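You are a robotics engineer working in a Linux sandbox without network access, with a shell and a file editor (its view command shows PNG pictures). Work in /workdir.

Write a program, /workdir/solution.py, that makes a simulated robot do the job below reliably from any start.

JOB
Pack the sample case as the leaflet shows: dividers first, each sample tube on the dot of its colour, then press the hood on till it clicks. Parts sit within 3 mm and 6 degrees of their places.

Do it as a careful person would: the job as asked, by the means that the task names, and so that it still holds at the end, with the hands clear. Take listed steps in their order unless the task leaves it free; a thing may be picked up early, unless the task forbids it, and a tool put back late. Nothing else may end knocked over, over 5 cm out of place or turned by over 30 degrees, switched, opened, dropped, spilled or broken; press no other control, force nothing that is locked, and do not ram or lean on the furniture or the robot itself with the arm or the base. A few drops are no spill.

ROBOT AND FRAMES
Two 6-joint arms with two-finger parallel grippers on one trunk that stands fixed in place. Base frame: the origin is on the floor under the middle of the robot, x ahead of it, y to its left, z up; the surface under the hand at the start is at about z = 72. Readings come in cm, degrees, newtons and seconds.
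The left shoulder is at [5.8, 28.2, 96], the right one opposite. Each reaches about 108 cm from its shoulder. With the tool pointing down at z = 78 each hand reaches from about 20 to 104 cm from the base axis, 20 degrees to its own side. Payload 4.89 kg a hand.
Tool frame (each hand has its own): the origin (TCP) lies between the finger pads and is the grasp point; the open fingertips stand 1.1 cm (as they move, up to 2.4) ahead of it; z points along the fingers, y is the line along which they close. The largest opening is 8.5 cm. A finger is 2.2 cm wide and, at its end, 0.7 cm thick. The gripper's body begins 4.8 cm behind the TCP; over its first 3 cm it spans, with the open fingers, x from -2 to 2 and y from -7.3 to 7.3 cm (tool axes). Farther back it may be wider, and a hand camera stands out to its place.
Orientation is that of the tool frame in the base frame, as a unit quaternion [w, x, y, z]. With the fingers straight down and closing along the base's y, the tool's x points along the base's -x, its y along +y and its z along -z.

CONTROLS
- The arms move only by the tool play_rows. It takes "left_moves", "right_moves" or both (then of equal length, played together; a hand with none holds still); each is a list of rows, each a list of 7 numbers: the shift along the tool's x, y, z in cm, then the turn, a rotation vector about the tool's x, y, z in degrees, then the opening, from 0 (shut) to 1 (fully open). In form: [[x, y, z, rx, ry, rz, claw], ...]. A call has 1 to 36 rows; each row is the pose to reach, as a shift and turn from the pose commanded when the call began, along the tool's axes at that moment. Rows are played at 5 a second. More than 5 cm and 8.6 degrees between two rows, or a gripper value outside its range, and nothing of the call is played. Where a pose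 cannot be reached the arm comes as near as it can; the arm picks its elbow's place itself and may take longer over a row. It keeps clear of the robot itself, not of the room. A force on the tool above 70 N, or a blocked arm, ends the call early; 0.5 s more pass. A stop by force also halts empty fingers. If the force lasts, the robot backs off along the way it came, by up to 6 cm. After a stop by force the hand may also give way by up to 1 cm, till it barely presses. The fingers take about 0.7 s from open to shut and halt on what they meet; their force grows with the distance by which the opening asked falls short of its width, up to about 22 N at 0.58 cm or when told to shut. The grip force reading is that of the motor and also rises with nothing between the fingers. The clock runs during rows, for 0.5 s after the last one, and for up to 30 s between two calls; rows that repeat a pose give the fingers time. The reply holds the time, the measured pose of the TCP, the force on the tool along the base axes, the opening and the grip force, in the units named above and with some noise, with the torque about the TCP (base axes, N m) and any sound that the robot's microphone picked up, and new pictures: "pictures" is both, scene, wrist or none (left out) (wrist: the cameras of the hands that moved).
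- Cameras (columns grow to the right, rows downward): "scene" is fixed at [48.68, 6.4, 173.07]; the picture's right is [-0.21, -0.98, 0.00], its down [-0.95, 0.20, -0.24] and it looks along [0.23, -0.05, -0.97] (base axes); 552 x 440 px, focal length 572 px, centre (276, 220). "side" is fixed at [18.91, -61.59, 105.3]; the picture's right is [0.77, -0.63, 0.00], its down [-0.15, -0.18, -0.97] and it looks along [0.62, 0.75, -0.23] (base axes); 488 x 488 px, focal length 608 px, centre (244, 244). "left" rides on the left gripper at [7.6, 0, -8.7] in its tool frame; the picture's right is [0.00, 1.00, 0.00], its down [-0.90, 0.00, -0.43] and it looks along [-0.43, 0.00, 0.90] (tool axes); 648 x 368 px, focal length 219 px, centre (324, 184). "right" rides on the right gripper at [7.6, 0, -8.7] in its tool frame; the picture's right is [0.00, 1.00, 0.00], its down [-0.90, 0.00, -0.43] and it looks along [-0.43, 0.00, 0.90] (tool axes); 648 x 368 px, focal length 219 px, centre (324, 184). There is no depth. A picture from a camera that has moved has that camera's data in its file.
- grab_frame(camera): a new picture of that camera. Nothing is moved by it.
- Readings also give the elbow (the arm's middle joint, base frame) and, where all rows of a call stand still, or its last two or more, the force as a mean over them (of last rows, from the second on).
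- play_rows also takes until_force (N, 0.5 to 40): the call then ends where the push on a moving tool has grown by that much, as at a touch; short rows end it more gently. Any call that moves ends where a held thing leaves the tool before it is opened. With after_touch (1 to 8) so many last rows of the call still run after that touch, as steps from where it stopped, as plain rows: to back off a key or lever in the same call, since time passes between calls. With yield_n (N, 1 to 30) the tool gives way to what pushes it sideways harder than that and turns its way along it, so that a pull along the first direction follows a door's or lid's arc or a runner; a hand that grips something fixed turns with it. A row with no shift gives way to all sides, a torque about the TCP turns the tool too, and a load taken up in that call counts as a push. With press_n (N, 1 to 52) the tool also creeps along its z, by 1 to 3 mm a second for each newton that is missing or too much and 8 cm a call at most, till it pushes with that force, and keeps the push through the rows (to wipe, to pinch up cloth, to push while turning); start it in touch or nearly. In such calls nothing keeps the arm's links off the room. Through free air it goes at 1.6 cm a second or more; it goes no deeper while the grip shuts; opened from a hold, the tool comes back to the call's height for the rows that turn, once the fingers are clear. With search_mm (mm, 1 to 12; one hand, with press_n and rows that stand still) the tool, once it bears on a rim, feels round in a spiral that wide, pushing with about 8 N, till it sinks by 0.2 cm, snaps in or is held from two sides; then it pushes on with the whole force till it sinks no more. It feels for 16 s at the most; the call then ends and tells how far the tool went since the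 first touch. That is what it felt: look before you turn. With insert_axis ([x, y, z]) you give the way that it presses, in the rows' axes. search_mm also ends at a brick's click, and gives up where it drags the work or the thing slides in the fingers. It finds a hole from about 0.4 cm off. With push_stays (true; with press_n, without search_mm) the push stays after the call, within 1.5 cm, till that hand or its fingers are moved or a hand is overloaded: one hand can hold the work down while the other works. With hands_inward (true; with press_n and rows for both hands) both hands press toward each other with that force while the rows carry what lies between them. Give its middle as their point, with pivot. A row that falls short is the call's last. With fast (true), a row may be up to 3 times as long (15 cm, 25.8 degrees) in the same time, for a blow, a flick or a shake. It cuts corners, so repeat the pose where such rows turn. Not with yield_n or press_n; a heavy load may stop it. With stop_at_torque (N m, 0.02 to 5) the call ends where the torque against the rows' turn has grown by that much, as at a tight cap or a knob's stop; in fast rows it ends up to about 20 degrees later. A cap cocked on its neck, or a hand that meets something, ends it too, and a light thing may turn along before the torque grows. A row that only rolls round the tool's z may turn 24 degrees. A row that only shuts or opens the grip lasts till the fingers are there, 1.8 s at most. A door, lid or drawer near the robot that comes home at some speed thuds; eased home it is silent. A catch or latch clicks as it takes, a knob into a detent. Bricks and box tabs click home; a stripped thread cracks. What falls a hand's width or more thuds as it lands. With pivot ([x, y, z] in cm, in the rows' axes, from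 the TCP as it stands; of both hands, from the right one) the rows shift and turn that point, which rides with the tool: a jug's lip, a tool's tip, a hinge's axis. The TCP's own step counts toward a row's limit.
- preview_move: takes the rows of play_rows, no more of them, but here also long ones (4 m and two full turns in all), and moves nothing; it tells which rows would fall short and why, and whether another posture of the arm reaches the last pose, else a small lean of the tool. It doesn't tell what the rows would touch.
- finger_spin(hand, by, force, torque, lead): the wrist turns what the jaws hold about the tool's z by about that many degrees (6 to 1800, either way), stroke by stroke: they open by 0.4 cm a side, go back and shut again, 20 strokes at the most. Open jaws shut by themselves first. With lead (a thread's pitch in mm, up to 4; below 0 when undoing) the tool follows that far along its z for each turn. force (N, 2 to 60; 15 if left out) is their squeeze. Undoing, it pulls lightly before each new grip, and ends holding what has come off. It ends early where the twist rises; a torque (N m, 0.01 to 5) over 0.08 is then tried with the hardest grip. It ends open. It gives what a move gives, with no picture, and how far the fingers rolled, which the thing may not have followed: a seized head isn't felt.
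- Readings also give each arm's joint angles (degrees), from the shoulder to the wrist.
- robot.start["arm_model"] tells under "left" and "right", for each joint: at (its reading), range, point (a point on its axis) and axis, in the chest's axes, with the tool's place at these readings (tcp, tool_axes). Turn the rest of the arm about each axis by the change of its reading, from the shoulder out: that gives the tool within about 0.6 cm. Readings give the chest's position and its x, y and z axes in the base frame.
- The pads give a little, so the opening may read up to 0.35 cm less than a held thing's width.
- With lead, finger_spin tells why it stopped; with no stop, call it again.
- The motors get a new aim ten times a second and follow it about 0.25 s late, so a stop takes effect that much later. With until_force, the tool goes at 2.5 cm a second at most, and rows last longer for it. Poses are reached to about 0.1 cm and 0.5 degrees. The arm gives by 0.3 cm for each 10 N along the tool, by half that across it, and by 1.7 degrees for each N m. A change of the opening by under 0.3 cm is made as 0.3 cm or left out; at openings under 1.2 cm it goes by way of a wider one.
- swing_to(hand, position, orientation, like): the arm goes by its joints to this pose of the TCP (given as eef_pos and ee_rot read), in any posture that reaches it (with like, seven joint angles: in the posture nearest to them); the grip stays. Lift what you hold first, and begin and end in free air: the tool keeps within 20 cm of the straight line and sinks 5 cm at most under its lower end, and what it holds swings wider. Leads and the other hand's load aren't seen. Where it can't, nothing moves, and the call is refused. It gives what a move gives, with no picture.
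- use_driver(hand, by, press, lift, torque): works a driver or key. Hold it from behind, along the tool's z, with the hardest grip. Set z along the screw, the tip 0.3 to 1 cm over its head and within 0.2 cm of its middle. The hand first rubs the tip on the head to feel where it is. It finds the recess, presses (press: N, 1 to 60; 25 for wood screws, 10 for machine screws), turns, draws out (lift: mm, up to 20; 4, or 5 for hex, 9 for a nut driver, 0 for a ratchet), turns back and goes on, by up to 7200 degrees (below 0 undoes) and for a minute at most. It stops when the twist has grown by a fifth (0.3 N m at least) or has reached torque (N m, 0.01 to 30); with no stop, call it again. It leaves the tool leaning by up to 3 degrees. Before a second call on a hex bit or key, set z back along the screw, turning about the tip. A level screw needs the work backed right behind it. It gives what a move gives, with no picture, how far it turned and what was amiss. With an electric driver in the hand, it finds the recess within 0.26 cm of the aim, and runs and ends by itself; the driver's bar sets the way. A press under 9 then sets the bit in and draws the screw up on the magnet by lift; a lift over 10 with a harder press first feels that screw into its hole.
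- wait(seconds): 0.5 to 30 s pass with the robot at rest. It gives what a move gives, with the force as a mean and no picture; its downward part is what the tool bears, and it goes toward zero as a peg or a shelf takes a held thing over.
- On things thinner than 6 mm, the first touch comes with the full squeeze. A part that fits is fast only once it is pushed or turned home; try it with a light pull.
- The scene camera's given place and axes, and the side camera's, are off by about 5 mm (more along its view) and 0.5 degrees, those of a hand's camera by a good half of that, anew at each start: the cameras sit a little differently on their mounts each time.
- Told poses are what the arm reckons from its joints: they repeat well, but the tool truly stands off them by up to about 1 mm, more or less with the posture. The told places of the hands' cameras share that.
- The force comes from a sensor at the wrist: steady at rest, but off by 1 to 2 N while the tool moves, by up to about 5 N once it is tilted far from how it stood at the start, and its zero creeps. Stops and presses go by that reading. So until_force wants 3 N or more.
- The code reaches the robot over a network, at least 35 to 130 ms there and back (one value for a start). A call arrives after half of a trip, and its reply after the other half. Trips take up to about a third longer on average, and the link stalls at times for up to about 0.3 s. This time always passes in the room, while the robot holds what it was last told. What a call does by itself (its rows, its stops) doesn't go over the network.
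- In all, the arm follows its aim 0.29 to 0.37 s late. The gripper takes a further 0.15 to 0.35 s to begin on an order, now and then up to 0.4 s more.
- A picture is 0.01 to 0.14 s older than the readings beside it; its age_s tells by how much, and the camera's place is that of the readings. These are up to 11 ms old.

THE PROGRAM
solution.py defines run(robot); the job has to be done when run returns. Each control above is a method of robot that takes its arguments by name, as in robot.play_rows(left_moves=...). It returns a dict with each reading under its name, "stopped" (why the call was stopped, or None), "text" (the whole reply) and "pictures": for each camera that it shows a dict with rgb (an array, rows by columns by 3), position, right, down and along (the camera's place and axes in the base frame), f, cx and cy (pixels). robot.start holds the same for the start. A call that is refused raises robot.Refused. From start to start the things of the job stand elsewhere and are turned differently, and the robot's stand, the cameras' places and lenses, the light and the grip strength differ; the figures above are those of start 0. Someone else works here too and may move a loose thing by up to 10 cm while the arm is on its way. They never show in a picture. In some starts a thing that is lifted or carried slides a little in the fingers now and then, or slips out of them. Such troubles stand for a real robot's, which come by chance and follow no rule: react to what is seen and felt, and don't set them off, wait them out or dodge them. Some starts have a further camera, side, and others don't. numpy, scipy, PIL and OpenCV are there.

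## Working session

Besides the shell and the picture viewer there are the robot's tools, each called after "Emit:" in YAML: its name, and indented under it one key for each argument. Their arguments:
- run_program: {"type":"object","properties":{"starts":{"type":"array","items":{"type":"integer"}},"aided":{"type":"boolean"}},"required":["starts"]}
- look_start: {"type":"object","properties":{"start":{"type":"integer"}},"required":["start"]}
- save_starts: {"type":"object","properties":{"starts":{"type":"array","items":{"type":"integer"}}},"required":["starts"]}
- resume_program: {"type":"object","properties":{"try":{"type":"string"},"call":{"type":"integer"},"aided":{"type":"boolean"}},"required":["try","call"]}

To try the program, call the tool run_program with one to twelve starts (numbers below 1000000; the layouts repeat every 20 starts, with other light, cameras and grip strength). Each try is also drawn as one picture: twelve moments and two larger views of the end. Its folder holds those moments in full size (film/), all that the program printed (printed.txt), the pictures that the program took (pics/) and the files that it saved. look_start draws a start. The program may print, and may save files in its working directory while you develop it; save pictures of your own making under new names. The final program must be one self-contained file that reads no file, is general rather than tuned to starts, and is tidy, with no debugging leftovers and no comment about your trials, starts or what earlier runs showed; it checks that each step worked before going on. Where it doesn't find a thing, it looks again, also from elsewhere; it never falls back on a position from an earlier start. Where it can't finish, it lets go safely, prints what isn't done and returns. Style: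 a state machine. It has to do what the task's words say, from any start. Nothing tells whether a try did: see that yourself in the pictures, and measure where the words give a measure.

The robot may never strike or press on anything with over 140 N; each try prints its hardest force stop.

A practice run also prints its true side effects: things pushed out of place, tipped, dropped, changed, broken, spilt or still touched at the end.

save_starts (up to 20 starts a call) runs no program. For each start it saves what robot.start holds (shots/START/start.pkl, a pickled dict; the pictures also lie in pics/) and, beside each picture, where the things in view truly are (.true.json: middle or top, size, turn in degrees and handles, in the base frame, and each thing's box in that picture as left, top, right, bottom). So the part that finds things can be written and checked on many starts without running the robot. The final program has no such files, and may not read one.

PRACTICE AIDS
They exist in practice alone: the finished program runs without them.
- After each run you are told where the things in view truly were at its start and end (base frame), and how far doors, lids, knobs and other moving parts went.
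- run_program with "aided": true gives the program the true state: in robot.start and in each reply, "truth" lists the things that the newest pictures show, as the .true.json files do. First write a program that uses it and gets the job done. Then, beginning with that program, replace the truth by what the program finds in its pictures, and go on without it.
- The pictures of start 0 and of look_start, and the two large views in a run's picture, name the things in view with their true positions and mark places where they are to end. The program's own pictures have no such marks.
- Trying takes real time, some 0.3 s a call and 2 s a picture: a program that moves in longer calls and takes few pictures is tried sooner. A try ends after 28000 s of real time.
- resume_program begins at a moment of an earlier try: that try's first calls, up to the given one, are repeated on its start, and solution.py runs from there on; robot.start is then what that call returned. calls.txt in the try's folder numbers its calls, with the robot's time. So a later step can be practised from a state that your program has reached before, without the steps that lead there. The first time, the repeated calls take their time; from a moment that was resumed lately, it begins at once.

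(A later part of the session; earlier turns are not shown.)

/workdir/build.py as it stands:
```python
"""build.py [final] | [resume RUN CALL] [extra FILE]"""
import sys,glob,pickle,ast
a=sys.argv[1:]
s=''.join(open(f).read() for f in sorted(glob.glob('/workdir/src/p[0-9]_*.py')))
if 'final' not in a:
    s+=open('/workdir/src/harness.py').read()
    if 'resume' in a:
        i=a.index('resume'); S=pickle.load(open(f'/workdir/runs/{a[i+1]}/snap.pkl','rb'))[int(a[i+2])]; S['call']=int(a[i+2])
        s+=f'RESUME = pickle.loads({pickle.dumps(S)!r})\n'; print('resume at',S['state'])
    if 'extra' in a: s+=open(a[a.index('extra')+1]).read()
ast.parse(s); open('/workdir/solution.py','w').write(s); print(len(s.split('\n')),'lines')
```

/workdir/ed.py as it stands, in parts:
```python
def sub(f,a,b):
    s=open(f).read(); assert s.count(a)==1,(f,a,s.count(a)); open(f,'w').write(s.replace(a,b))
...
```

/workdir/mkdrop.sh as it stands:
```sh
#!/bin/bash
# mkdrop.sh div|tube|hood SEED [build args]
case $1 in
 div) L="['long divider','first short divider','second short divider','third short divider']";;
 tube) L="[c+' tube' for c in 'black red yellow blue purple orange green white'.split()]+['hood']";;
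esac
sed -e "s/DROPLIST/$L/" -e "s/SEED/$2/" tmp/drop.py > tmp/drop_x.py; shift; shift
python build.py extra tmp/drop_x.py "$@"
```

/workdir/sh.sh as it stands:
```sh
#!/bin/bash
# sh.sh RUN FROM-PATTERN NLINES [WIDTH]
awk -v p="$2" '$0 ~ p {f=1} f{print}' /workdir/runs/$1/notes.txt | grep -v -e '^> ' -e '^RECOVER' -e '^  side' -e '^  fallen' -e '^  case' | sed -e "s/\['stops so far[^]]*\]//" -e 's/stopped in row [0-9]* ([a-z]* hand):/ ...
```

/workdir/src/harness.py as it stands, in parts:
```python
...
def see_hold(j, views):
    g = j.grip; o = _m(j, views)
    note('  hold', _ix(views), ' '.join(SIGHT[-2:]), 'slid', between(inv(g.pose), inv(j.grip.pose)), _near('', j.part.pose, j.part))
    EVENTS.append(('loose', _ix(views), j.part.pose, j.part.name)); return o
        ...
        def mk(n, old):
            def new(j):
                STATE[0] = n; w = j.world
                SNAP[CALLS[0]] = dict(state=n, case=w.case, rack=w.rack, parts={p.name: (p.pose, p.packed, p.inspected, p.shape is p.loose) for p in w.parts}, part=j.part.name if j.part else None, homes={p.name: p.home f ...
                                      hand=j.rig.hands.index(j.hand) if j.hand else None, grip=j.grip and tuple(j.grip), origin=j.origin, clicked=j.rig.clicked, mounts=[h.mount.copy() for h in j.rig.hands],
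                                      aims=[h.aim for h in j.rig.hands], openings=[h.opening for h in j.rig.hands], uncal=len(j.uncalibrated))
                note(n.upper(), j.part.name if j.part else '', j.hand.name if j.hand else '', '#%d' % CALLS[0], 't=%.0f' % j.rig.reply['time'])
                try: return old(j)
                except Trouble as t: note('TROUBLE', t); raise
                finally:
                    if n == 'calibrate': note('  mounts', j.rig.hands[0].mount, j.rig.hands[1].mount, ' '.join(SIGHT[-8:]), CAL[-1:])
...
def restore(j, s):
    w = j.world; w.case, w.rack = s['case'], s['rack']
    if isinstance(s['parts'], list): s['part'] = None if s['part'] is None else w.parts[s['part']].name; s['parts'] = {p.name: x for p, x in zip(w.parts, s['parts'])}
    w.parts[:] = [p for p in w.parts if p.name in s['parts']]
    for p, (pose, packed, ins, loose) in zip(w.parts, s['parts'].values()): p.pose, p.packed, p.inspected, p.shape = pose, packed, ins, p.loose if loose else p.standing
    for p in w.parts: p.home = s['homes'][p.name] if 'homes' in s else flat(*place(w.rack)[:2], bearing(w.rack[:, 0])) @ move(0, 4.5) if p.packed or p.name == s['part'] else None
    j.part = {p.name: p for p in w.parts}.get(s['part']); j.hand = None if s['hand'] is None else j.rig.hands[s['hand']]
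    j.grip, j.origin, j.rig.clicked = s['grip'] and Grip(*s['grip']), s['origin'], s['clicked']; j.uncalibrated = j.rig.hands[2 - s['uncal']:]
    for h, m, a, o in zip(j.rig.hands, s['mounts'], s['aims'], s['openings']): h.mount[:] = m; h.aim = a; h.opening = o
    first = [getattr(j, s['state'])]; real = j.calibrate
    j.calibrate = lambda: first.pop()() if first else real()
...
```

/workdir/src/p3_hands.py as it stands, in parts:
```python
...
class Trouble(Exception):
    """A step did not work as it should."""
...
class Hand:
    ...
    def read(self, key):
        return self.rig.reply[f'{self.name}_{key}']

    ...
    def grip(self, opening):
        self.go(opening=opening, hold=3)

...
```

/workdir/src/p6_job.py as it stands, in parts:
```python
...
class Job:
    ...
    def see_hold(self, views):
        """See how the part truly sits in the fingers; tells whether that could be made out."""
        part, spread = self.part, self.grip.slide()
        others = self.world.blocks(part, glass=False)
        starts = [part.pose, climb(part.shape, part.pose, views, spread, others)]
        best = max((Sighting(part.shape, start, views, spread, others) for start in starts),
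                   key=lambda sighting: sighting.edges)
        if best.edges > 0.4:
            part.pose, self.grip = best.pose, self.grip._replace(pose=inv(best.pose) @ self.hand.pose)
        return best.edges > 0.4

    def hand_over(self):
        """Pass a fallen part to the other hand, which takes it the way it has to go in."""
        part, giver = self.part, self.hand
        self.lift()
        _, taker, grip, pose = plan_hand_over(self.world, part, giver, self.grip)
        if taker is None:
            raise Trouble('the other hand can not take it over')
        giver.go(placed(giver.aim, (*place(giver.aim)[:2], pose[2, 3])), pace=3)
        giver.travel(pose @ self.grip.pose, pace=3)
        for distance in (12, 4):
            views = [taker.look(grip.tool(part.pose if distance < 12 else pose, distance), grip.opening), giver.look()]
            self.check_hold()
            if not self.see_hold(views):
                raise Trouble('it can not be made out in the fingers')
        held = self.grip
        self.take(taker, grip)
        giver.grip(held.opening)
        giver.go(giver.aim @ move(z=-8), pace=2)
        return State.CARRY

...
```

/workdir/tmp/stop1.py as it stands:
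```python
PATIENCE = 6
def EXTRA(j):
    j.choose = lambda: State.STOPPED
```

View /workdir/tmp/a.png

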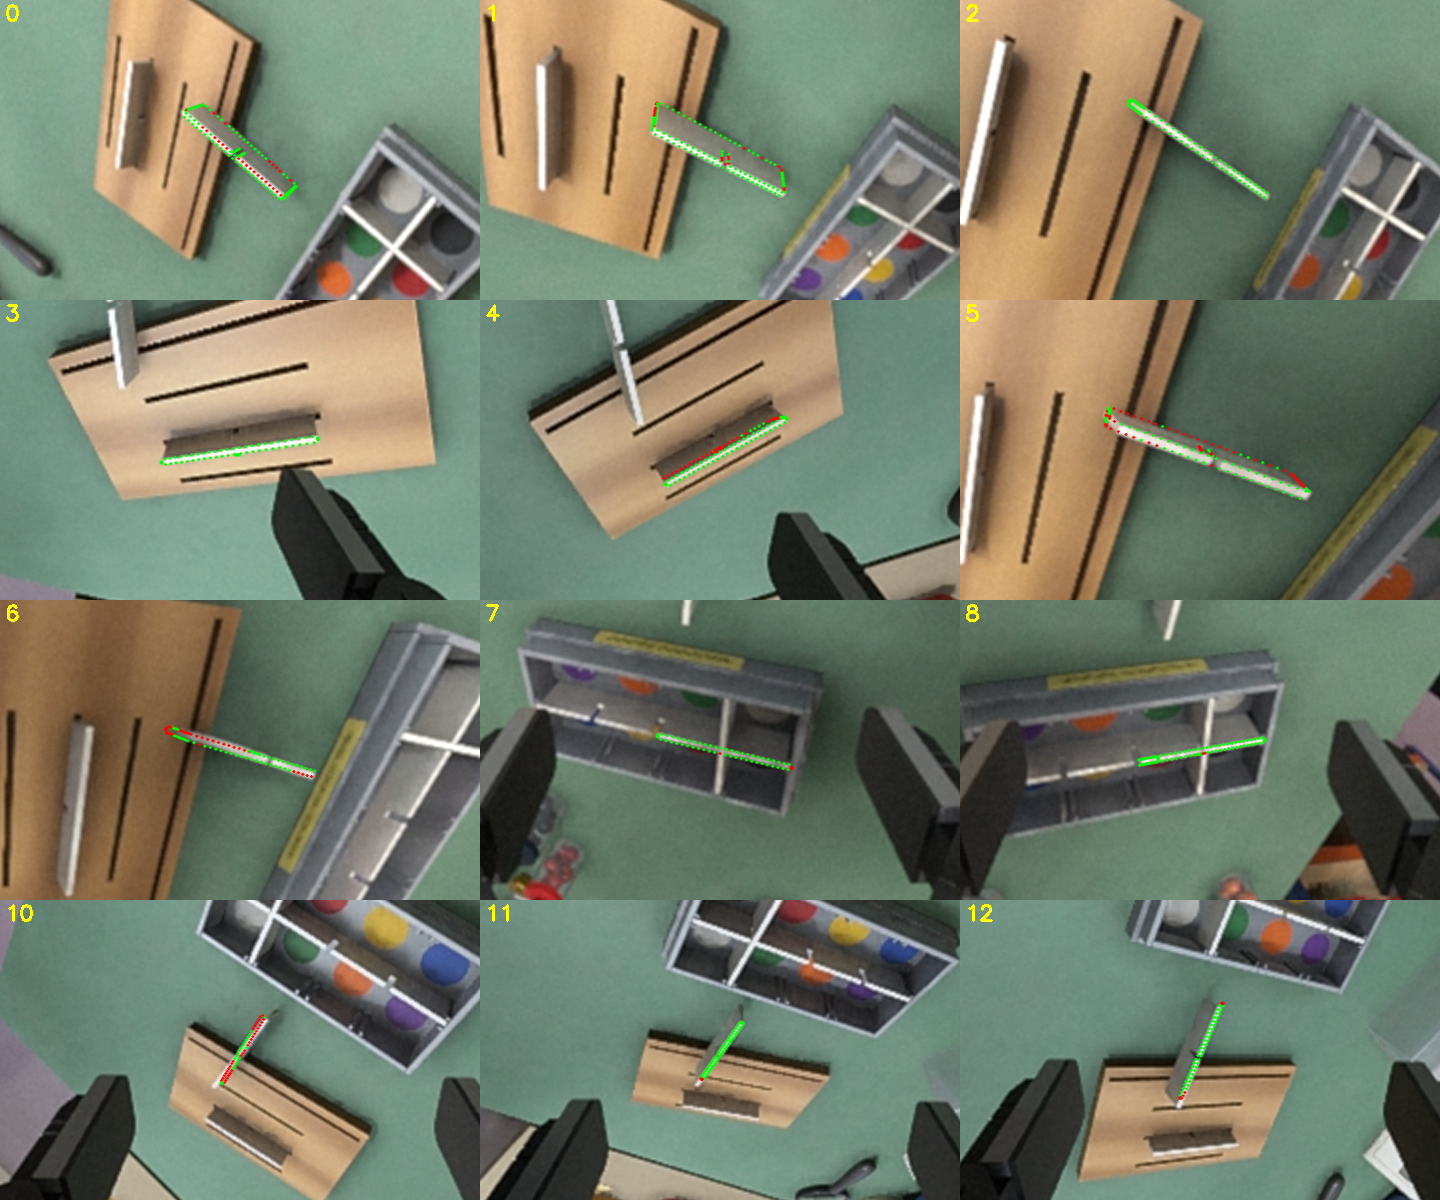

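```bash
cd /workdir && for d in runs/02[1-9]_* runs/03*; do awk -v d=${d#runs/} '/^[A-Z_]+ /{s=$1} s=="HAND_OVER" && /^  hold/{print d, p, $0} /^HAND_OVER/{p=$2" "$3}' $d/notes.txt; done | sed -e 's/  */ /g' -e 's/_start//' | cut -c1-170 | head -70
```

```text
021130 red tube hold [81, 82] 0.60+0.46 0.85+0.67 slid [-0.08 0.02 -0.55 0.37 0.93 -0.12] err[ 0.05 -0.04 -0.09] tilt 47.5/48
021130 red tube hold [83, 84] 0.86+0.68 0.86+0.68 slid [ 0.05 -0.01 -0. -0.08 -0.24 -0. ] err[ 0.04 -0.02 -0.07] tilt 47.7/48
021132 third short hold [60, 61] 0.40+-0.07 0.40+-0.07 slid [-0. 0. -0. 0. -0. 0.] err[ 0.01 -0.37 4.11] tilt 84.5/96
021132 third short hold [62, 63] 0.37+-0.08 0.50+-0.01 slid [ 0.41 0.03 -0.19 0.75 4.43 -0.28] err[ 0.02 -0.53 3.57] tilt 88.9/96
021132 third short hold [64, 65] 0.37+-0.05 0.23+0.13 slid [ 0. 0. 0. -0. 0. -0.] err[ 0. -0.6 3.57] tilt 88.9/96
021132 third short hold [66, 67] 0.20+0.03 0.47+0.07 slid [ 0.65 -0.01 -0.18 0.7 -1.29 -0.09] err[-0.02 -0.96 2.95] tilt 85.2/98
021132 third short hold [68, 69] 0.60+-0.09 0.80+0.06 slid [ 0.7 -0.01 -0.03 -1.17 2.3 0.34] err[ 0.07 -0.81 2.2 ] tilt 87.5/98
021133 purple tube hold [106, 107] 0.74+0.44 0.75+0.44 slid [ 0.06 -0.05 0.02 -0.78 0.36 -0. ] err[ 0.09 0.02 -0.02] tilt 47.4/48
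021133 purple tube hold [108, 109] 0.78+0.46 0.78+0.46 slid [-0.01 0. 0.01 -0.17 -0.21 -0.41] err[ 0.07 0.03 -0.03] tilt 47.6/48
023120 long divider hold [30, 31] 0.59+0.32 0.84+0.55 slid [-0.15 0.31 0.01 -0.27 0.16 -0.29] err[ 0.07 -0.07 -0.03] tilt 49.5/50
023120 long divider hold [32, 33] 0.76+0.58 0.79+0.59 slid [-0.07 0.01 0.06 0.2 0.84 -0.04] err[ 0.08 -0.01 0.03] tilt 50.0/50
023120 first short hold [49, 50] 0.65+0.53 0.80+0.58 slid [-0.04 -0.14 0.04 6.87 -0.29 -0.42] err[ 0.02 0.02 -0.02] tilt 56.1/55
023120 first short hold [51, 52] 0.72+0.47 0.72+0.49 slid [ 0.01 0.06 -0.05 0.03 -0.19 -0.1 ] err[-0.01 -0.05 -0.01] tilt 56.2/55
023121 first short hold [44, 45] 0.45+0.61 0.70+0.59 slid [ 0.02 -0.05 -0.2 1.45 0.12 0.36] err[-0.02 -0.12 0.06] tilt 51.3/51
023121 first short hold [46, 47] 0.71+0.58 0.70+0.59 slid [-0. 0. 0.01 0.7 0.25 0.2 ] err[-0.03 -0.01 0.06] tilt 51.9/51
023121 third short hold [78, 79] 0.92+0.62 0.93+0.62 slid [ 0.13 -0.08 0.09 -0.21 -0.28 0.06] err[ 0. -0.09 0.08] tilt 49.2/50
023121 third short hold [80, 81] 0.87+0.62 0.87+0.62 slid [ 0. -0.01 -0.03 0.04 -0.12 0.07] err[ 0. -0.09 0.06] tilt 49.3/50
023122 long divider hold [30, 31] 0.89+0.59 0.90+0.58 slid [-0.05 0.01 0.04 0.41 0.05 -0.46] err[-0.06 0.04 0.08] tilt 49.8/49
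023122 long divider hold [32, 33] 0.91+0.58 0.91+0.58 slid [-0.02 0. -0.01 -0.35 0. 0.25] err[-0.06 0.06 0.06] tilt 49.5/48
023124 long divider hold [29, 30] 0.30+-0.02 0.63+0.01 slid [ 0.54 0.05 -0.51 -0.66 4.27 -0.15] err[-0.27 1.1 -0.52] tilt 88.7/95
023124 long divider hold [31, 32] 0.41+0.05 0.61+0.02 slid [-0.14 0.05 -0.06 -2.14 2.32 -0.83] err[-0.33 1.03 -0.39] tilt 90.2/95
023124 long divider hold [53, 54] 0.92+0.31 0.93+0.31 slid [-0.12 0.04 -0.1 -0.04 1.66 0.02] err[ 0.03 -0.55 -0.08] tilt 82.9/85
023124 long divider hold [55, 56] 0.89+0.20 0.91+0.23 slid [ 0.05 -0. 0.36 -0.46 -3.56 -0.06] err[ 0.03 -0.19 -0.06] tilt 86.4/85
023124 first short hold [72, 73] 0.83+0.24 0.85+0.24 slid [ 0.02 -0. -0.01 -0.47 -0.15 0.54] err[-0.01 -0.09 0.07] tilt 43.4/45
023124 first short hold [74, 75] 0.80+0.28 0.82+0.32 slid [-0.03 -0.03 -0.01 -0.69 0.03 -0.34] err[ 0. -0.08 0.06] tilt 42.7/45
023124 second short hold [91, 92] 0.99+0.36 0.99+0.36 slid [ 0.06 -0.09 0.05 0.42 -0.42 0.93] err[ 0.12 -0.03 -0.03] tilt 54.5/55
023124 second short hold [93, 94] 0.95+0.26 0.95+0.26 slid [-0.01 0.02 -0.02 0.05 -0.21 -0.11] err[ 0.09 -0.01 -0.02] tilt 54.4/55
023124 third short hold [110, 111] 0.97+0.40 0.98+0.40 slid [ 0.08 -0.09 0.04 -0.31 -0.09 -0.35] err[ 0.1 -0.07 0. ] tilt 54.0/54
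023124 third short hold [112, 113] 0.90+0.28 0.88+0.29 slid [ 0.02 -0.01 -0.04 0.05 -0.2 -0.1 ] err[ 0.08 -0.05 -0.01] tilt 53.9/54
023126 second short hold [72, 73] 0.96+0.56 0.96+0.55 slid [ 0.02 -0. 0.01 -0.18 0.65 -1.23] err[ 0.03 -0.03 -0.04] tilt 45.6/45
023126 second short hold [74, 75] 0.94+0.50 0.93+0.50 slid [-0. -0. -0.01 -0.08 0.18 0.15] err[ 0.01 -0.02 -0.05] tilt 45.5/45
023126 second short hold [101, 102] 0.90+0.70 0.88+0.66 slid [-0.11 -0.15 0.13 0.17 0.51 0.06] err[ 0.06 0.16 -0.01] tilt 54.5/55
023126 second short hold [103, 104] 0.83+0.70 0.77+0.68 slid [0. 0.02 0.01 0.53 0.01 0.46] err[0.06 0.09 0.01] tilt 54.9/55
023126 third short hold [126, 127] 0.98+0.56 0.98+0.55 slid [-0.08 0.04 -0. 0.9 0.49 -0.9 ] err[-0.01 0.04 0.07] tilt 47.3/46
023126 third short hold [128, 129] 0.87+0.55 0.95+0.53 slid [ 0.01 -0.07 -0.01 0.33 -0.04 1.39] err[-0.02 0.01 0. ] tilt 47.6/46
023127 long divider hold [30, 31] 0.85+0.61 0.86+0.62 slid [-0.02 -0.11 0.04 -0.27 0.29 -0.16] err[ 0.04 -0.04 0.05] tilt 49.5/51
023127 long divider hold [32, 33] 0.83+0.60 0.82+0.60 slid [ 0.02 -0.01 -0. 0.21 0.04 0.09] err[0.01 0.02 0.05] tilt 49.7/51
024128 third short hold [82, 83] 0.94+0.54 0.95+0.54 slid [ 0.02 0.06 0.03 -0.23 0.44 0.29] err[ 0.01 -0.03 0.1 ] tilt 43.5/44
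024128 third short hold [84, 85] 0.87+0.56 0.86+0.57 slid [-0.06 -0.05 0.02 0.2 -0.05 -0.22] err[0.05 0.03 0.07] tilt 43.7/44
024129 first short hold [45, 46] 0.90+0.64 0.79+0.66 slid [-0.05 0.08 -0.06 -0.36 -0.08 -0.43] err[-0.16 0.18 -0. ] tilt 43.5/44
024129 first short hold [47, 48] 0.80+0.63 0.78+0.65 slid [ 0.01 -0.01 -0. -0.34 0.01 0.37] err[-0.16 0.1 -0.01] tilt 43.2/44
024129 second short hold [64, 65] 0.94+0.65 0.94+0.65 slid [-0.03 0.07 -0.03 -0.22 0.23 -1.2 ] err[-0.15 0.12 -0.02] tilt 48.3/48
024129 second short hold [66, 67] 0.83+0.66 0.82+0.65 slid [-0.01 0.03 -0.01 -0.27 0.05 -0.09] err[-0.17 0.12 0. ] tilt 48.1/48
024140 long divider hold [30, 31] 0.88+0.48 0.89+0.48 slid [-0.1 0.19 0.01 -0.18 0.54 -0.34] err[ 0.05 -0.03 -0.01] tilt 63.9/65
024140 long divider hold [32, 33] 0.87+0.50 0.86+0.50 slid [-0. -0.01 -0. -0.08 -0.22 -0.02] err[ 0.05 -0.03 -0.02] tilt 64.0/65
024140 first short hold [49, 50] 0.88+0.56 0.89+0.57 slid [ 0.02 -0.04 -0.07 0.75 -0.14 -0.15] err[-0.03 -0.1 -0.02] tilt 50.4/50
024140 first short hold [51, 52] 0.80+0.57 0.82+0.57 slid [-0. -0.04 0.02 -0.09 0.38 0.44] err[-0.04 -0.05 -0.02] tilt 50.2/50
024140 second short hold [68, 69] 0.78+0.62 0.84+0.66 slid [-0.03 0.2 -0.03 -0.05 0.07 0.04] err[-0.02 0.03 -0.05] tilt 43.5/45
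024140 second short hold [70, 71] 0.81+0.67 0.80+0.67 slid [-0.01 -0.03 0.02 0.25 -0.07 0.23] err[-0.01 0.05 -0.07] tilt 43.8/45
024141 first short hold [66, 67] 0.90+0.58 0.89+0.58 slid [-0.1 0.3 0.03 -0.05 -0.26 -0.3 ] err[-0.09 0.13 0.02] tilt 49.5/50
024141 first short hold [68, 69] 0.84+0.59 0.84+0.60 slid [-0.01 0.02 0.01 -0.05 -0.08 0.02] err[-0.09 0.15 0.01] tilt 49.5/50
024142 long divider hold [30, 31] 0.92+0.53 0.92+0.56 slid [ 0.01 0.28 -0.01 0.03 -0.03 -0.55] err[0. 0.01 0. ] tilt 49.8/54
024142 long divider hold [32, 33] 0.88+0.48 0.89+0.48 slid [ 0.04 -0.03 -0.01 0.62 -0.01 0.12] err[ 0.04 -0.04 -0.02] tilt 50.4/54
024142 third short hold [86, 87] 0.89+0.47 0.89+0.47 slid [-0.07 -0.06 0.06 0.47 0.92 -0.21] err[ 0.1 -0.01 0.08] tilt 44.2/45
024142 third short hold [88, 89] 0.85+0.48 0.92+0.47 slid [ 0.01 -0.01 0. 0.35 -0.34 -0.36] err[0.07 0.03 0.08] tilt 44.7/45
024143 long divider hold [30, 31] 0.77+0.56 0.79+0.56 slid [-0.07 0.02 -0.03 0.36 -0.21 -0.15] err[ 0.05 0.03 -0.08] tilt 50.2/51
024143 long divider hold [32, 33] 0.74+0.64 0.74+0.62 slid [-0.04 -0.01 0.02 0.48 0.1 0.32] err[ 0.1 0.05 -0.08] tilt 50.6/51
024143 first short hold [58, 59] 0.98+0.31 1.00+0.32 slid [-0.03 0.04 0.22 -1.1 3.35 -1.08] err[ 0.02 0.16 -0.02] tilt 82.0/95
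024143 first short hold [60, 61] 0.92+0.15 0.79+0.30 slid [ 0.02 0.01 -0.02 -0.16 -0.01 -0.03] err[ 0.03 0.22 -0.02] tilt 82.0/95
024145 long divider hold [30, 31] 0.91+0.56 0.92+0.57 slid [-0.02 -0.09 0.07 -0.7 0.09 0.63] err[0.06 0.07 0.06] tilt 43.1/43
024145 long divider hold [32, 33] 0.87+0.62 0.88+0.62 slid [-0.01 -0.01 -0. 0.2 -0.03 -0.13] err[0.07 0.07 0.06] tilt 43.3/43
024145 first short hold [57, 58] 0.80+0.35 0.82+0.35 slid [ 0.04 0.25 -0.26 -0.11 -0.02 -0.24] err[-0.06 -0.07 0.04] tilt 49.6/54
024145 first short hold [59, 60] 0.76+0.34 0.76+0.34 slid [ 0.02 0.04 -0.02 0.45 -0.11 0.12] err[-0.11 -0.09 0.07] tilt 50.1/54
029144 long divider hold [12, 13] 0.87+0.54 0.88+0.54 slid [-0. 0.08 -0.01 -0.29 0.13 -0.52] err[ 0. -0.07 0.05] tilt 49.6/50
029144 long divider hold [14, 15] 0.85+0.52 0.85+0.54 slid [-0.01 -0.01 0. -0.12 -0.06 0. ] err[ 0.02 -0.06 0.04] tilt 49.4/50
031141 second short hold [17, 18] 0.00+-0.08 0.00+0.00 slid [ 0. 0. -0. 0. -0. 0.] err[0.01 0.02 0.02] tilt 84.7/85
031141 second short hold [19, 20] 0.00+-0.08 0.17+0.01 slid [ 0. 0. -0. 0. -0. 0.] err[0.06 0. 0.01] tilt 84.7/85
031141 second short hold [21, 22] 0.00+-0.08 0.00+0.00 slid [ 0. 0. -0. 0. -0. 0.] err[ 0.1 0.05 -0.08] tilt 84.1/84
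```

```bash
cd /workdir && cat ed.py && python - <<'E'
exec(open('ed.py').read())
sub(J,'''        """See how the part truly sits in the fingers; tells whether that could be made out."""''','''        """See how the part truly sits in the fingers, if that can be made out."""''')
sub(J,'''self.grip._replace(pose=inv(best.pose) @ self.hand.pose)
        return best.edges > 0.4
''','''self.grip._replace(pose=inv(best.pose) @ self.hand.pose)
''')
sub(J,'''            if not self.see_hold(views):
                raise Trouble('it can not be made out in the fingers')
''','''            self.see_hold(views)
''')
sub('/workdir/src/harness.py',"origin=j.origin, clicked","origin=j.origin, setbacks=j.setbacks, clicked")
sub('/workdir/src/harness.py',"    first = [getattr(j, s['state'])]","    j.setbacks = s.get('setbacks', 1)\n    first = [getattr(j, s['state'])]")
E
python build.py resume 024_start141 165 extra tmp/stop1.py
```

```text
def sub(f,a,b):
    s=open(f).read(); assert s.count(a)==1,(f,a,s.count(a)); open(f,'w').write(s.replace(a,b))
H='src/p0_head.py'; S='src/p1_shapes.py'; V='src/p2_vision.py'; R='src/p3_hands.py'; P='src/p4_parts.py'; W='src/p5_world.py'; J='src/p6_job.py'
resume at seek
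1966 lines
```

Emit:
resume_program:
  try: "024_start141"
  call: 165
  aided: true

```text
start 141: the program ran to its end; ended at 649 s after 39 calls; force stops 0; side effects: none; picture: runs/032_start141/film.png
truly, at the start (base frame, cm): sample case middle [58.2, 1.4, 73.5], turned 15.0 degrees; long divider middle [63.4, -13.0, 73.7], turned 19.0 degrees; short divider middle [66.3, -21.5, 73.7], turned 19.0 degrees; short divider middle [65.3, -18.7, 73.7], turned 19.0 degrees; short divider middle [64.3, -15.8, 73.7], turned 19.0 degrees; sample tube middle [65.5, 18.9, 75.3], turned -79.0 degrees; sample tube middle [62.7, 25.5, 75.3], turned -119.0 degrees; sample tube middle [84.4, 20.7, 75.3], turned -1.0 degrees; sample tube middle [92.8, 29.9, 75.3], turned -97.0 degrees; sample tube middle [87.5, 35.8, 75.3], turned -24.0 degrees; sample tube middle [77.8, 19.9, 75.3], turned -159.0 degrees; sample tube middle [43.0, 19.9, 75.3], turned -52.0 degrees; sample tube middle [69.8, 28.6, 75.3], turned 1.0 degrees; case hood middle [83.1, 5.7, 76.1], turned -101.0 degrees; divider rack middle [64.8, -17.2, 72.6], turned 19.0 degrees; thumb nut middle [67.0, 35.7, 72.8], turned 0.0 degrees
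truly, at the end (base frame, cm): sample case middle [58.1, 1.4, 73.5], turned 15.0 degrees; long divider middle [58.1, 1.4, 73.7], turned 15.0 degrees; short divider middle [54.1, 0.3, 73.7], turned 105.0 degrees; short divider middle [65.2, -18.2, 73.7], turned 20.0 degrees; short divider middle [58.1, 1.4, 73.7], turned 105.0 degrees; sample tube middle [65.5, 18.9, 75.3], turned -79.0 degrees; sample tube middle [62.7, 25.5, 75.3], turned -119.0 degrees; sample tube middle [84.4, 20.7, 75.3], turned -1.0 degrees; sample tube middle [92.8, 29.9, 75.3], turned -97.0 degrees; sample tube middle [87.5, 35.8, 75.3], turned -24.0 degrees; sample tube middle [77.8, 19.9, 75.3], turned -159.0 degrees; sample tube middle [43.0, 19.9, 75.3], turned -52.0 degrees; sample tube middle [69.8, 28.6, 75.3], turned 1.0 degrees; case hood middle [83.1, 5.7, 76.1], turned -101.0 degrees; divider rack middle [64.7, -16.8, 72.6], turned 20.0 degrees; loose plunger middle [79.6, 35.2, 73.5], turned -90.0 degrees
calls 204 pics 16 cpu 27 t 648
```

```bash
cd /workdir && ./sh.sh 032_start141 'SEEK|LOCATE' 30 190; echo ----; grep -n -E '^[A-Z_]+ ' runs/024_start145/notes.txt | awk -F'#' '{split($2,a," "); if (a[1]>=128 && a[1]<175) print}' | cut -c1-90; python build.py resume 024_start145 155 extra tmp/stop1.py
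```

```text
SEEK second short right #165 t=540
  find second short [0, 1, 2] .23+.05 .97+.93 .49+.03 .28+.02 .64+.00 .67+.48 .52+.52 err[ 0.05  0.01 -0.04] tilt 168.1/168 LOOSE
LOCATE second short right #168 t=546
  plan ('left', 'cost 25.8 slant 24 width 0.3', False)
  find second short [3, 4, 5] .39+-.14 .99+.98 .33+.11 .66+.10 .48+.01 .45+.42 .44+.39 err[0.08 0.02 0.03] tilt 168.2/168 LOOSE
PICK second short left #172 t=571
  plan ('left', 'cost 25.5 slant 24 width 0.3', False)
  refine second short [6] 1.00+.58 err[0.08 0.02 0.03] tilt 168.2/168
HAND_OVER second short left #177 t=594
  hold [7, 8] 0.00+-0.08 0.00+0.00 slid [ 0.  0. -0.  0. -0.  0.] err[ 0.05 -0.   -0.09] tilt 84.7/84
  hold [9, 10] 0.13+-0.08 0.17+0.06 slid [ 0.  0. -0.  0. -0.  0.] err[ 0.04 -0.01 -0.09] tilt 84.7/84
CARRY second short right #189 t=616
INSERT second short right #191 t=623
  hold [12, 13] 0.88+0.57 0.87+0.65 slid [-0.29 -0.05 -0.04  0.04  1.79  0.44] err[-0.09  0.07 -0.07] tilt 1.9/2
   #198 r [57.48  3.74 77.34] F [0.1, 0.6, -1.1] gap 0.28  force was asked; the commande []
  height 1.27
   #200 r [57.52  3.69 76.14] F [0.1, 0.8, -2.2] gap 0.28  force was asked; the commande []
  height 0.07
CHECK second short right #200 t=643
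  refine second short [14, 15] 1.00+.74 err[-0.06 -0.01  0.01] tilt 1.0/0
  confirm [-0.03  0.01  0.02  0.95 -0.3  -0.19]
----
97:CARRY first short divider left #130 t=384
99:INSERT first short divider left #132 t=390
105:CHECK first short divider left #139 t=405
110:CHOOSE first short divider left #143 t=410
111:LOCATE second short divider left #143 t=410
114:PICK second short divider left #146 t=420
119:RECOVER second short divider left #155 t=438
120:SEEK second short divider left #155 t=438
124:LOCATE second short divider left #158 t=444
130:RECOVER second short divider left #161 t=468
131:SEEK second short divider left #161 t=468
135:LOCATE second short divider left #164 t=492
139:PICK second short divider left #167 t=514
142:CARRY second short divider left #172 t=539
144:INSERT second short divider left #174 t=543
resume at seek
1966 lines
```

Emit:
resume_program:
  try: "024_start145"
  call: 155
  aided: true

```text
start 145: the program ran to its end; ended at 510 s after 25 calls; force stops 0; side effects: none; picture: runs/033_start145/film.png
truly, at the start (base frame, cm): sample case middle [68.3, 13.2, 73.5], turned -97.0 degrees; long divider middle [70.3, -5.9, 73.7], turned 11.0 degrees; short divider middle [72.0, -14.8, 73.7], turned 11.0 degrees; short divider middle [71.4, -11.8, 73.7], turned 11.0 degrees; short divider middle [70.9, -8.9, 73.7], turned 11.0 degrees; sample tube middle [58.3, 13.5, 75.3], turned -71.0 degrees; sample tube middle [74.3, 33.7, 75.3], turned -36.0 degrees; sample tube middle [63.0, 29.2, 75.3], turned -143.0 degrees; sample tube middle [57.8, 1.0, 75.3], turned -2.0 degrees; sample tube middle [84.5, 26.7, 75.3], turned -41.0 degrees; sample tube middle [62.5, 35.8, 75.3], turned 176.0 degrees; sample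 tube middle [83.0, 33.5, 75.3], turned 121.0 degrees; sample tube middle [49.8, 23.2, 75.3], turned 38.0 degrees; case hood middle [81.5, 9.7, 76.1], turned -90.0 degrees; thumb nut middle [67.0, 40.7, 72.8], turned 0.0 degrees; divider rack middle [71.1, -10.4, 72.6], turned 11.0 degrees
truly, at the end (base frame, cm): sample case middle [68.6, 17.0, 73.5], turned -98.0 degrees; long divider middle [68.7, 17.0, 73.7], turned -98.0 degrees; short divider middle [69.2, 21.2, 73.7], turned -8.0 degrees; short divider middle [71.4, -11.7, 73.7], turned 11.0 degrees; short divider middle [68.6, 17.0, 73.7], turned -8.0 degrees; sample tube middle [58.3, 13.5, 75.3], turned -71.0 degrees; sample tube middle [74.3, 33.7, 75.3], turned -36.0 degrees; sample tube middle [63.0, 29.2, 75.3], turned -143.0 degrees; sample tube middle [57.8, 1.0, 75.3], turned -2.0 degrees; sample tube middle [84.5, 26.7, 75.3], turned -41.0 degrees; sample tube middle [62.5, 35.8, 75.3], turned 176.0 degrees; sample tube middle [83.0, 33.5, 75.3], turned 121.0 degrees; sample tube middle [49.8, 23.2, 75.3], turned 38.0 degrees; case hood middle [81.5, 9.8, 76.1], turned -90.0 degrees; divider rack middle [71.1, -10.2, 72.6], turned 11.0 degrees; small spring middle [75.4, 40.3, 73.0], turned 0.0 degrees
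calls 180 pics 12 cpu 27 t 510
```

```bash
cd /workdir && ./sh.sh 033_start145 'SEEK|LOCATE' 30 190; cat tmp/drop.py; ./mkdrop.sh tube 7
```

```text
SEEK second short left #155 t=438
  find second short [0, 1, 2] .44+.78 .98+.84 .61+-.01 .02+-.02 .44+-.01 1.00+.24 .91+.31 err[-0.24  0.06  0.52] tilt 23.0/18 LOOSE
LOCATE second short left #158 t=444
  plan ('left', 'cost 1.0 slant 14 width 0.3', True)
  find second short [3, 4, 5] .28+.51 .95+.79 .88+-.02 .02+-.03 .37+-.04 .48+.23 .44+.18 err[-0.2  -0.05  0.35] tilt 20.4/18 LOOSE
PICK second short left #161 t=465
  plan ('left', 'cost 1.2 slant 15 width 0.3', True)
  refine second short [6] 1.00+.54 err[-0.2  -0.05  0.35] tilt 20.4/18
CARRY second short left #167 t=487
INSERT second short left #169 t=490
  hold [8, 9] 0.79+0.49 0.86+0.50 slid [ 0.18  0.01 -0.3  -0.63 -5.38 -0.97] err[-0.07  0.11  0.05] tilt 5.3/5
   #176 l [71.09 16.7  76.26] F [0.2, 0.3, -0.1] gap 0.29  force was asked; the commanded []
  height 0.08
CHECK second short left #176 t=505
  refine second short [10, 11] .75+.66 err[-0.02  0.09  0.08] tilt 1.1/0
  confirm [-0.02  0.02  0.03  0.85  0.71  0.78]
PATIENCE = 6
DROP = DROPLIST
def EXTRA(j):
    rng = np.random.default_rng(int(abs(j.rig.reply['right_eef_pos'][0]) * 100) + SEED); todo = list(DROP)
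    carry0, give0, choose0 = j.carry, j.set_down, j.choose
    def carry():
        if j.part.name not in todo: return carry0()
        todo.remove(j.part.name); hand = j.hand; u = rng.uniform(0, 1); j.setbacks = 0
        if u < 0.35 and j.part.middle()[2] < TABLE + 8: hand.go(raised(hand.aim, 2 + 18 * u), pace=1.5); nxt = raised(hand.aim, 3)
        else:
            j.lift(); seat = plan_seat(j.world, j.part, hand, j.grip).pose
            a = hand.aim; way = between(a, raised(seat @ j.grip.pose, CLEAR_HEIGHT - seat[2, 3])); f = (max(u - 0.35, 0) / 0.65) ** 1.5
            hand.go(a @ step(way * f), pace=3); nxt = hand.aim @ step(way * min(1 - f, 6 / norm(way[:3]), 20 / (norm(way[3:]) + 1e-6)))
        note('FORCED DROP', j.part.name, 'u %.2f' % u, place(hand.aim))
        try: hand.go(nxt, opening=min(j.grip.width + 0.5, 8.5), pace=1.5)
        finally: hand.grip(0)
        raise Trouble('forced drop')
    def set_down():
        out = give0()
        if j.part is None or not isinstance(j.part, Tube): return out
        print('SKIP', j.part.name); j.world.parts.remove(j.part); j.setbacks = 0
        while j.part.name in todo: todo.remove(j.part.name)
        j.part = None
        return State.CHOOSE
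    def choose():
        if not todo and j.part is not None and j.part.packed: print('ALL DROPS RECOVERED'); return State.STOPPED
        return choose0()
    j.carry, j.set_down, j.choose = carry, set_down, choose
1990 lines
```

Emit:
run_program:
  starts: [146,147,148,149]
  aided: true

```text
start 146: the program ran to its end; ended at 2259 s after 833 calls; force stops 0; side effects: tube orange on the floor; picture: runs/034_start146/film.png
truly, at the start (base frame, cm): sample case middle [78.1, -0.3, 73.5], turned -93.0 degrees; long divider middle [76.9, -14.1, 73.7], turned 0.0 degrees; short divider middle [76.9, -23.1, 73.7], turned 0.0 degrees; short divider middle [76.9, -20.1, 73.7], turned 0.0 degrees; short divider middle [76.9, -17.1, 73.7], turned 0.0 degrees; sample tube middle [64.8, -0.7, 75.3], turned 106.0 degrees; sample tube middle [63.1, 26.1, 75.3], turned -146.0 degrees; sample tube middle [96.3, 13.9, 75.3], turned -77.0 degrees; sample tube middle [86.9, 22.7, 75.3], turned -173.0 degrees; sample tube middle [75.6, 20.1, 75.3], turned 142.0 degrees; sample tube middle [96.4, 31.7, 75.3], turned 160.0 degrees; sample tube middle [86.3, 15.1, 75.3], turned 149.0 degrees; sample tube middle [60.3, 6.5, 75.3], turned 30.0 degrees; case hood middle [90.8, -1.3, 76.1], turned -88.0 degrees; divider rack middle [76.9, -18.6, 72.6], turned 0.0 degrees; thumb nut middle [77.0, 30.7, 72.8], turned 0.0 degrees
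truly, at the end (base frame, cm): sample case middle [77.4, 0.0, 73.5], turned -94.0 degrees; long divider middle [77.4, -0.1, 73.7], turned 86.0 degrees; short divider middle [77.7, 4.2, 73.7], turned -4.0 degrees; short divider middle [77.4, -0.1, 73.7], turned -4.0 degrees; short divider middle [77.1, -4.2, 73.7], turned -4.0 degrees; sample tube middle [79.9, 6.2, 75.8], turned 83.0 degrees; sample tube middle [79.7, 1.9, 75.8], turned -152.0 degrees; sample tube middle [79.5, -2.2, 75.9], turned -70.0 degrees; sample tube middle [81.5, 14.7, 73.8], turned 156.0 degrees; sample tube middle [74.9, 5.8, 77.6], turned 147.0 degrees; sample tube middle [75.4, 2.0, 75.8], turned -174.0 degrees; sample tube middle [119.7, -12.8, 1.8], turned -120.0 degrees; sample tube middle [74.8, -6.2, 75.8], turned 169.0 degrees; case hood middle [83.9, -2.1, 79.6], turned 135.0 degrees; duster middle [75.2, -65.9, 73.7], its own corners [[79.1, -56.8, 72.1], [74.3, -64.4, 72.0], [79.0, -67.9, 74.8], [78.3, -63.0, 72.2]], 29% lying open
carry first short divider: it slipped out of the fingers
carry black tube: forced drop
carry red tube: forced drop
carry yellow tube: forced drop
carry blue tube: forced drop
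locate blue tube: it is not where it was
locate blue tube: it is not where it was
locate blue tube: it is not where it was
locate blue tube: it is not where it was
locate blue tube: it is not where it was
SKIP blue tube
carry purple tube: forced drop
carry orange tube: forced drop
locate orange tube: it is not where it was
seek orange tube: it is nowhere in sight
locate orange tube: it is not where it was
locate orange tube: it is not where it was
seek orange tube: it is nowhere in sight
SKIP orange tube
carry green tube: forced drop
carry white tube: forced drop
locate white tube: it is not where it was
locate white tube: it is not where it was
locate white tube: it is not where it was
seek white tube: it is nowhere in sight
seek white tube: it is nowhere in sight
SKIP white tube
carry hood: forced drop
insert hood: it does not go in
put_back hood: the right hand did not get there: None
insert hood: it does not go in
put_back hood: the right hand did not get there: None
insert hood: it does not go in
give_up hood: the right hand did not get there: None
Not done: hood
calls 833 pics 361 cpu 672 t 2259

start 147: the program ran to its end; ended at 1558 s after 638 calls; force stops 0; side effects: none; picture: runs/034_start147/film.png
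truly, at the start (base frame, cm): sample case middle [72.5, 4.5, 73.5], turned -92.0 degrees; long divider middle [64.4, -11.6, 73.7], turned 25.0 degrees; short divider middle [68.2, -19.8, 73.7], turned 25.0 degrees; short divider middle [66.9, -17.1, 73.7], turned 25.0 degrees; short divider middle [65.7, -14.3, 73.7], turned 25.0 degrees; sample tube middle [51.9, 9.0, 75.3], turned 126.0 degrees; sample tube middle [88.9, 18.9, 75.3], turned 32.0 degrees; sample tube middle [79.7, 18.5, 75.3], turned 13.0 degrees; sample tube middle [62.5, 18.1, 75.3], turned -117.0 degrees; sample tube middle [81.0, 27.5, 75.3], turned -158.0 degrees; sample tube middle [72.3, 23.0, 75.3], turned -91.0 degrees; sample tube middle [92.1, 35.6, 75.3], turned -179.0 degrees; sample tube middle [63.2, 9.8, 75.3], turned -160.0 degrees; case hood middle [85.7, -5.6, 76.1], turned -94.0 degrees; divider rack middle [66.3, -15.7, 72.6], turned 25.0 degrees; thumb nut middle [72.0, 35.7, 72.8], turned 0.0 degrees
truly, at the end (base frame, cm): sample case middle [72.7, 4.6, 73.5], turned -93.0 degrees; long divider middle [72.7, 4.5, 73.7], turned 87.0 degrees; short divider middle [72.9, 8.8, 73.7], turned -2.0 degrees; short divider middle [72.5, 0.3, 73.7], turned -3.0 degrees; short divider middle [72.7, 4.6, 73.7], turned -3.0 degrees; sample tube middle [75.1, 10.8, 75.8], turned -113.0 degrees; sample tube middle [74.9, 6.5, 75.8], turned -91.0 degrees; sample tube middle [74.6, 2.2, 75.8], turned -32.0 degrees; sample tube middle [74.5, -2.0, 75.8], turned -160.0 degrees; sample tube middle [70.9, 10.9, 75.8], turned -157.0 degrees; sample tube middle [70.6, 6.8, 75.8], turned 18.0 degrees; sample tube middle [70.4, 2.5, 75.8], turned 72.0 degrees; sample tube middle [70.3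, -1.8, 75.8], turned -102.0 degrees; case hood middle [88.9, 2.5, 76.0], turned -89.0 degrees; duster middle [70.2, -60.9, 73.7], its own corners [[74.1, -51.8, 72.1], [69.3, -59.4, 72.0], [74.0, -62.9, 74.8], [73.3, -58.0, 72.2]], 29% lying open; thumb nut middle [72.0, 35.7, 72.8], turned 0.0 degrees
carry black tube: forced drop
insert black tube: it does not go in
carry red tube: forced drop
carry yellow tube: forced drop
carry blue tube: forced drop
carry purple tube: forced drop
carry orange tube: forced drop
carry green tube: forced drop
carry white tube: forced drop
carry hood: forced drop
locate hood: it is not where it was
pick hood: the fingers missed it
seek hood: it is nowhere in sight
locate hood: it is not where it was
pick hood: the fingers missed it
Not done: hood
calls 638 pics 276 cpu 301 t 1558

start 148: the program ran to its end; ended at 2152 s after 733 calls; force stops 0; side effects: none; picture: runs/034_start148/film.png
truly, at the start (base frame, cm): sample case middle [68.7, 11.0, 73.5], turned -91.0 degrees; long divider middle [63.0, -7.1, 73.7], turned 18.0 degrees; short divider middle [65.7, -15.6, 73.7], turned 18.0 degrees; short divider middle [64.8, -12.8, 73.7], turned 18.0 degrees; short divider middle [63.9, -9.9, 73.7], turned 18.0 degrees; sample tube middle [50.9, 25.7, 75.3], turned 149.0 degrees; sample tube middle [82.4, 25.7, 75.3], turned 77.0 degrees; sample tube middle [88.8, 37.1, 75.3], turned 159.0 degrees; sample tube middle [52.7, 18.6, 75.3], turned 143.0 degrees; sample tube middle [60.5, 30.6, 75.3], turned -144.0 degrees; sample tube middle [53.8, 7.7, 75.3], turned 59.0 degrees; sample tube middle [75.9, 27.8, 75.3], turned 2.0 degrees; sample tube middle [80.0, 17.2, 75.3], turned 101.0 degrees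; case hood middle [81.9, 3.2, 76.1], turned 82.0 degrees; divider rack middle [64.3, -11.4, 72.6], turned 18.0 degrees; thumb nut middle [67.0, 40.7, 72.8], turned 0.0 degrees
truly, at the end (base frame, cm): sample case middle [68.7, 11.2, 73.5], turned -91.0 degrees; long divider middle [68.7, 11.2, 73.7], turned 89.0 degrees; short divider middle [68.7, 15.4, 73.7], turned -1.0 degrees; short divider middle [68.6, 7.0, 73.7], turned -1.0 degrees; short divider middle [68.7, 11.2, 73.7], turned -1.0 degrees; sample tube middle [70.9, 17.5, 75.8], turned -48.0 degrees; sample tube middle [70.8, 13.2, 75.8], turned 10.0 degrees; sample tube middle [70.7, 9.1, 75.8], turned -144.0 degrees; sample tube middle [70.7, 4.9, 75.8], turned 62.0 degrees; sample tube middle [66.7, 17.4, 75.8], turned 54.0 degrees; sample tube middle [66.6, 13.3, 75.8], turned -72.0 degrees; sample tube middle [66.5, 9.2, 75.8], turned -34.0 degrees; sample tube middle [66.6, 4.9, 75.8], turned 7.0 degrees; case hood middle [85.1, 16.7, 76.0], turned 84.0 degrees; duster middle [65.2, -55.9, 73.7], its own corners [[69.1, -46.8, 72.1], [64.3, -54.4, 72.0], [69.0, -57.9, 74.8], [68.3, -53.0, 72.2]], 29% lying open; thumb nut middle [67.0, 40.7, 72.8], turned 0.0 degrees
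locate first short divider: it is not where it was
locate first short divider: it is not where it was
locate first short divider: it is not where it was
locate first short divider: it is not where it was
carry black tube: forced drop
carry red tube: forced drop
nudge red tube: it had to be moved clear first
nudge red tube: it had to be moved clear first
carry yellow tube: forced drop
carry blue tube: forced drop
carry purple tube: forced drop
carry orange tube: forced drop
pick orange tube: the fingers met something
pick orange tube: the fingers met something
nudge orange tube: it had to be moved clear first
pick orange tube: the fingers met something
carry green tube: forced drop
carry white tube: forced drop
locate white tube: it is not where it was
locate white tube: it is not where it was
carry hood: forced drop
pick hood: it is no longer there
seek hood: it is nowhere in sight
seek hood: it is nowhere in sight
seek hood: it is nowhere in sight
seek hood: it is nowhere in sight
Not done: hood
calls 733 pics 351 cpu 755 t 2152

start 149: the program ran to its end; ended at 1607 s after 615 calls; force stops 0; side effects: none; picture: runs/034_start149/film.png
truly, at the start (base frame, cm): sample case middle [72.6, 1.9, 73.5], turned -2.0 degrees; long divider middle [82.2, -14.0, 73.7], turned -3.0 degrees; short divider middle [81.7, -23.0, 73.7], turned -3.0 degrees; short divider middle [81.8, -20.0, 73.7], turned -3.0 degrees; short divider middle [82.0, -17.0, 73.7], turned -3.0 degrees; sample tube middle [99.2, 29.5, 75.3], turned 178.0 degrees; sample tube middle [61.4, 29.4, 75.3], turned -7.0 degrees; sample tube middle [72.3, -7.8, 75.3], turned 118.0 degrees; sample tube middle [76.4, 22.2, 75.3], turned -161.0 degrees; sample tube middle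 [86.3, 20.3, 75.3], turned -156.0 degrees; sample tube middle [73.9, 15.1, 75.3], turned -27.0 degrees; sample tube middle [56.9, 0.5, 75.3], turned -102.0 degrees; sample tube middle [54.2, 13.1, 75.3], turned -125.0 degrees; case hood middle [92.0, 1.0, 76.1], turned -85.0 degrees; thumb nut middle [77.0, 30.7, 72.8], turned 0.0 degrees; plunger board middle [87.5, 39.3, 72.4], turned -90.0 degrees
truly, at the end (base frame, cm): sample case middle [72.6, 1.8, 73.5], turned -2.0 degrees; long divider middle [72.6, 1.8, 73.7], turned -2.0 degrees; short divider middle [68.4, 1.9, 73.7], turned 88.0 degrees; short divider middle [76.8, 1.6, 73.7], turned 89.0 degrees; short divider middle [72.6, 1.8, 73.7], turned 88.0 degrees; sample tube middle [104.1, 26.5, 73.8], turned -122.0 degrees; sample tube middle [70.5, 3.9, 75.8], turned 87.0 degrees; sample tube middle [74.8, 3.8, 75.8], turned -81.0 degrees; sample tube middle [78.9, 3.7, 75.8], turned -24.0 degrees; sample tube middle [66.1, -0.1, 75.8], turned 74.0 degrees; sample tube middle [70.2, -0.4, 75.8], turned -58.0 degrees; sample tube middle [74.6, -0.5, 75.8], turned -65.0 degrees; sample tube middle [78.8, -0.5, 75.8], turned -139.0 degrees; case hood middle [72.6, 1.8, 77.7], turned -2.0 degrees; divider rack middle [81.9, -18.5, 72.6], turned -3.0 degrees; thumb nut middle [77.0, 30.7, 72.8], turned 0.0 degrees
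carry black tube: forced drop
locate black tube: it is not where it was
seek black tube: it is nowhere in sight
seek black tube: it is nowhere in sight
locate black tube: it is not where it was
locate black tube: it is not where it was
SKIP black tube
carry red tube: forced drop
carry yellow tube: forced drop
carry blue tube: forced drop
carry purple tube: forced drop
carry orange tube: forced drop
carry green tube: forced drop
carry white tube: forced drop
carry hood: forced drop
ALL DROPS RECOVERED
calls 615 pics 274 cpu 409 t 1607
```

```bash
cd /workdir; python dsum.py 034 | cut -c1-200
```

```text
146 first short #55 !slipped out of fingers (0.7/0) w0.3/s12/c1 OK
146 black #131 (90.3/90) w3.6/s15/c23 OK
146 red #183 (90.0/90) w3.6/s1/c21 OK
146 yellow #234 (0.3/0) w1.6/s8/c2 OK
146 blue #274 (130.1/130) !is not where was (129.2/130) !is not where was (90.3/0 OFF 1.6) !is not where was (129.1/130) !is not where was (122.5/130 OFF 0.4) !is not where was FAIL
146 purple #329 (89.9/90) w3.6/s0/c21 OK
146 orange #389 (89.5/0 OFF 8.9) !is not where was !is nowhere in sight (90.4/0 OFF 17.3) !is not where was (89.9/0 OFF 8.8) !is not where was !is nowhere in sight FAIL
146 green #461 (90.0/90) w3.6/s1/c22 OK
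146 white #515 (88.2/124 OFF 17.0) !is not where was (168.6/124 OFF 18.9) !is not where was (164.0/124 OFF 10.7) !is not where was !is nowhere in sight !is nowhere in sight FAIL
146 hood #595 (0.1/0) w1.2/s20/c5 !does not go in !right hand did not get the !does not go in !right hand did not get the !does not go in FAIL
147 black #120 (89.7/90) w1.6/s25/c41 !does not go in w1.6/s0/c0 OK
147 red #209 (89.6/90) w3.6/s1/c21 OK
147 yellow #262 (89.8/90) w1.6/s28/c44 OK
147 blue #303 (90.2/90) w1.6/s25/c30 OK
147 purple #354 (89.6/90) w1.6/s25/c30 OK
147 orange #403 (89.0/90) w3.6/s0/c22 OK
147 green #456 (90.0/90) w3.6/s1/c22 OK
147 white #509 (89.8/90) w3.6/s0/c22 OK
147 hood #564 (0.8/155 OFF 1.3) !is not where was (24.7/155 OFF 1.6) w1.2/s25/c4 !fingers missed it !is nowhere in sight (0.3/155 OFF 1.3) !is not where was (31.2/155 OFF 1.9) w1.2/s26/c5 !fingers mis
148 black #149 (90.8/90) w3.6/s0/c23 OK
148 red #212 (89.9/90) noplan !had to be moved clear firs (90.8/90) noplan !had to be moved clear firs (89.9/90) w3.6/s15/c23 OK
148 yellow #287 (137.1/132 OFF 1.0) w3.6/s8/c21 OK
148 blue #339 (89.7/90) w3.6/s0/c21 OK
148 purple #392 (89.2/90) w3.6/s0/c21 OK
148 orange #445 (91.1/90 OFF 0.4) w3.6/s2/c23 !fingers met something (89.8/90) w3.6/s15/c23 !fingers met something (90.1/90) w3.6/s0/c23 !had to be moved clear firs (90.3/90) w3.6/s3/c23 !fingers met 
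148 green #548 (89.8/90) w3.6/s0/c22 OK
148 white #604 (89.5/90) !is not where was (90.2/90) !is not where was (90.2/90) w3.6/s3/c23 OK
148 hood #679 (24.4/155 OFF 1.7) w1.2/s24/c5 !is no longer there !is nowhere in sight !is nowhere in sight !is nowhere in sight !is nowhere in sight FAIL
149 black #120 (143.3/0 OFF 20.7) !is not where was !is nowhere in sight !is nowhere in sight (145.1/0 OFF 19.8) !is not where was (119.6/0 OFF 20.5) !is not where was FAIL
149 red #189 (90.0/90) w3.6/s1/c22 OK
149 yellow #242 (90.4/90) w3.6/s15/c23 OK
149 blue #297 (90.1/90) w3.6/s44/c51 OK
149 purple #350 (89.3/90) w3.6/s1/c21 OK
149 orange #403 (0.5/0) w1.6/s0/c0 OK
149 green #450 (89.5/90) w3.6/s1/c22 OK
149 white #517 (89.8/90) w3.6/s1/c22 OK
149 hood #573 (6.2/6) w1.2/s4/c0 OK
```

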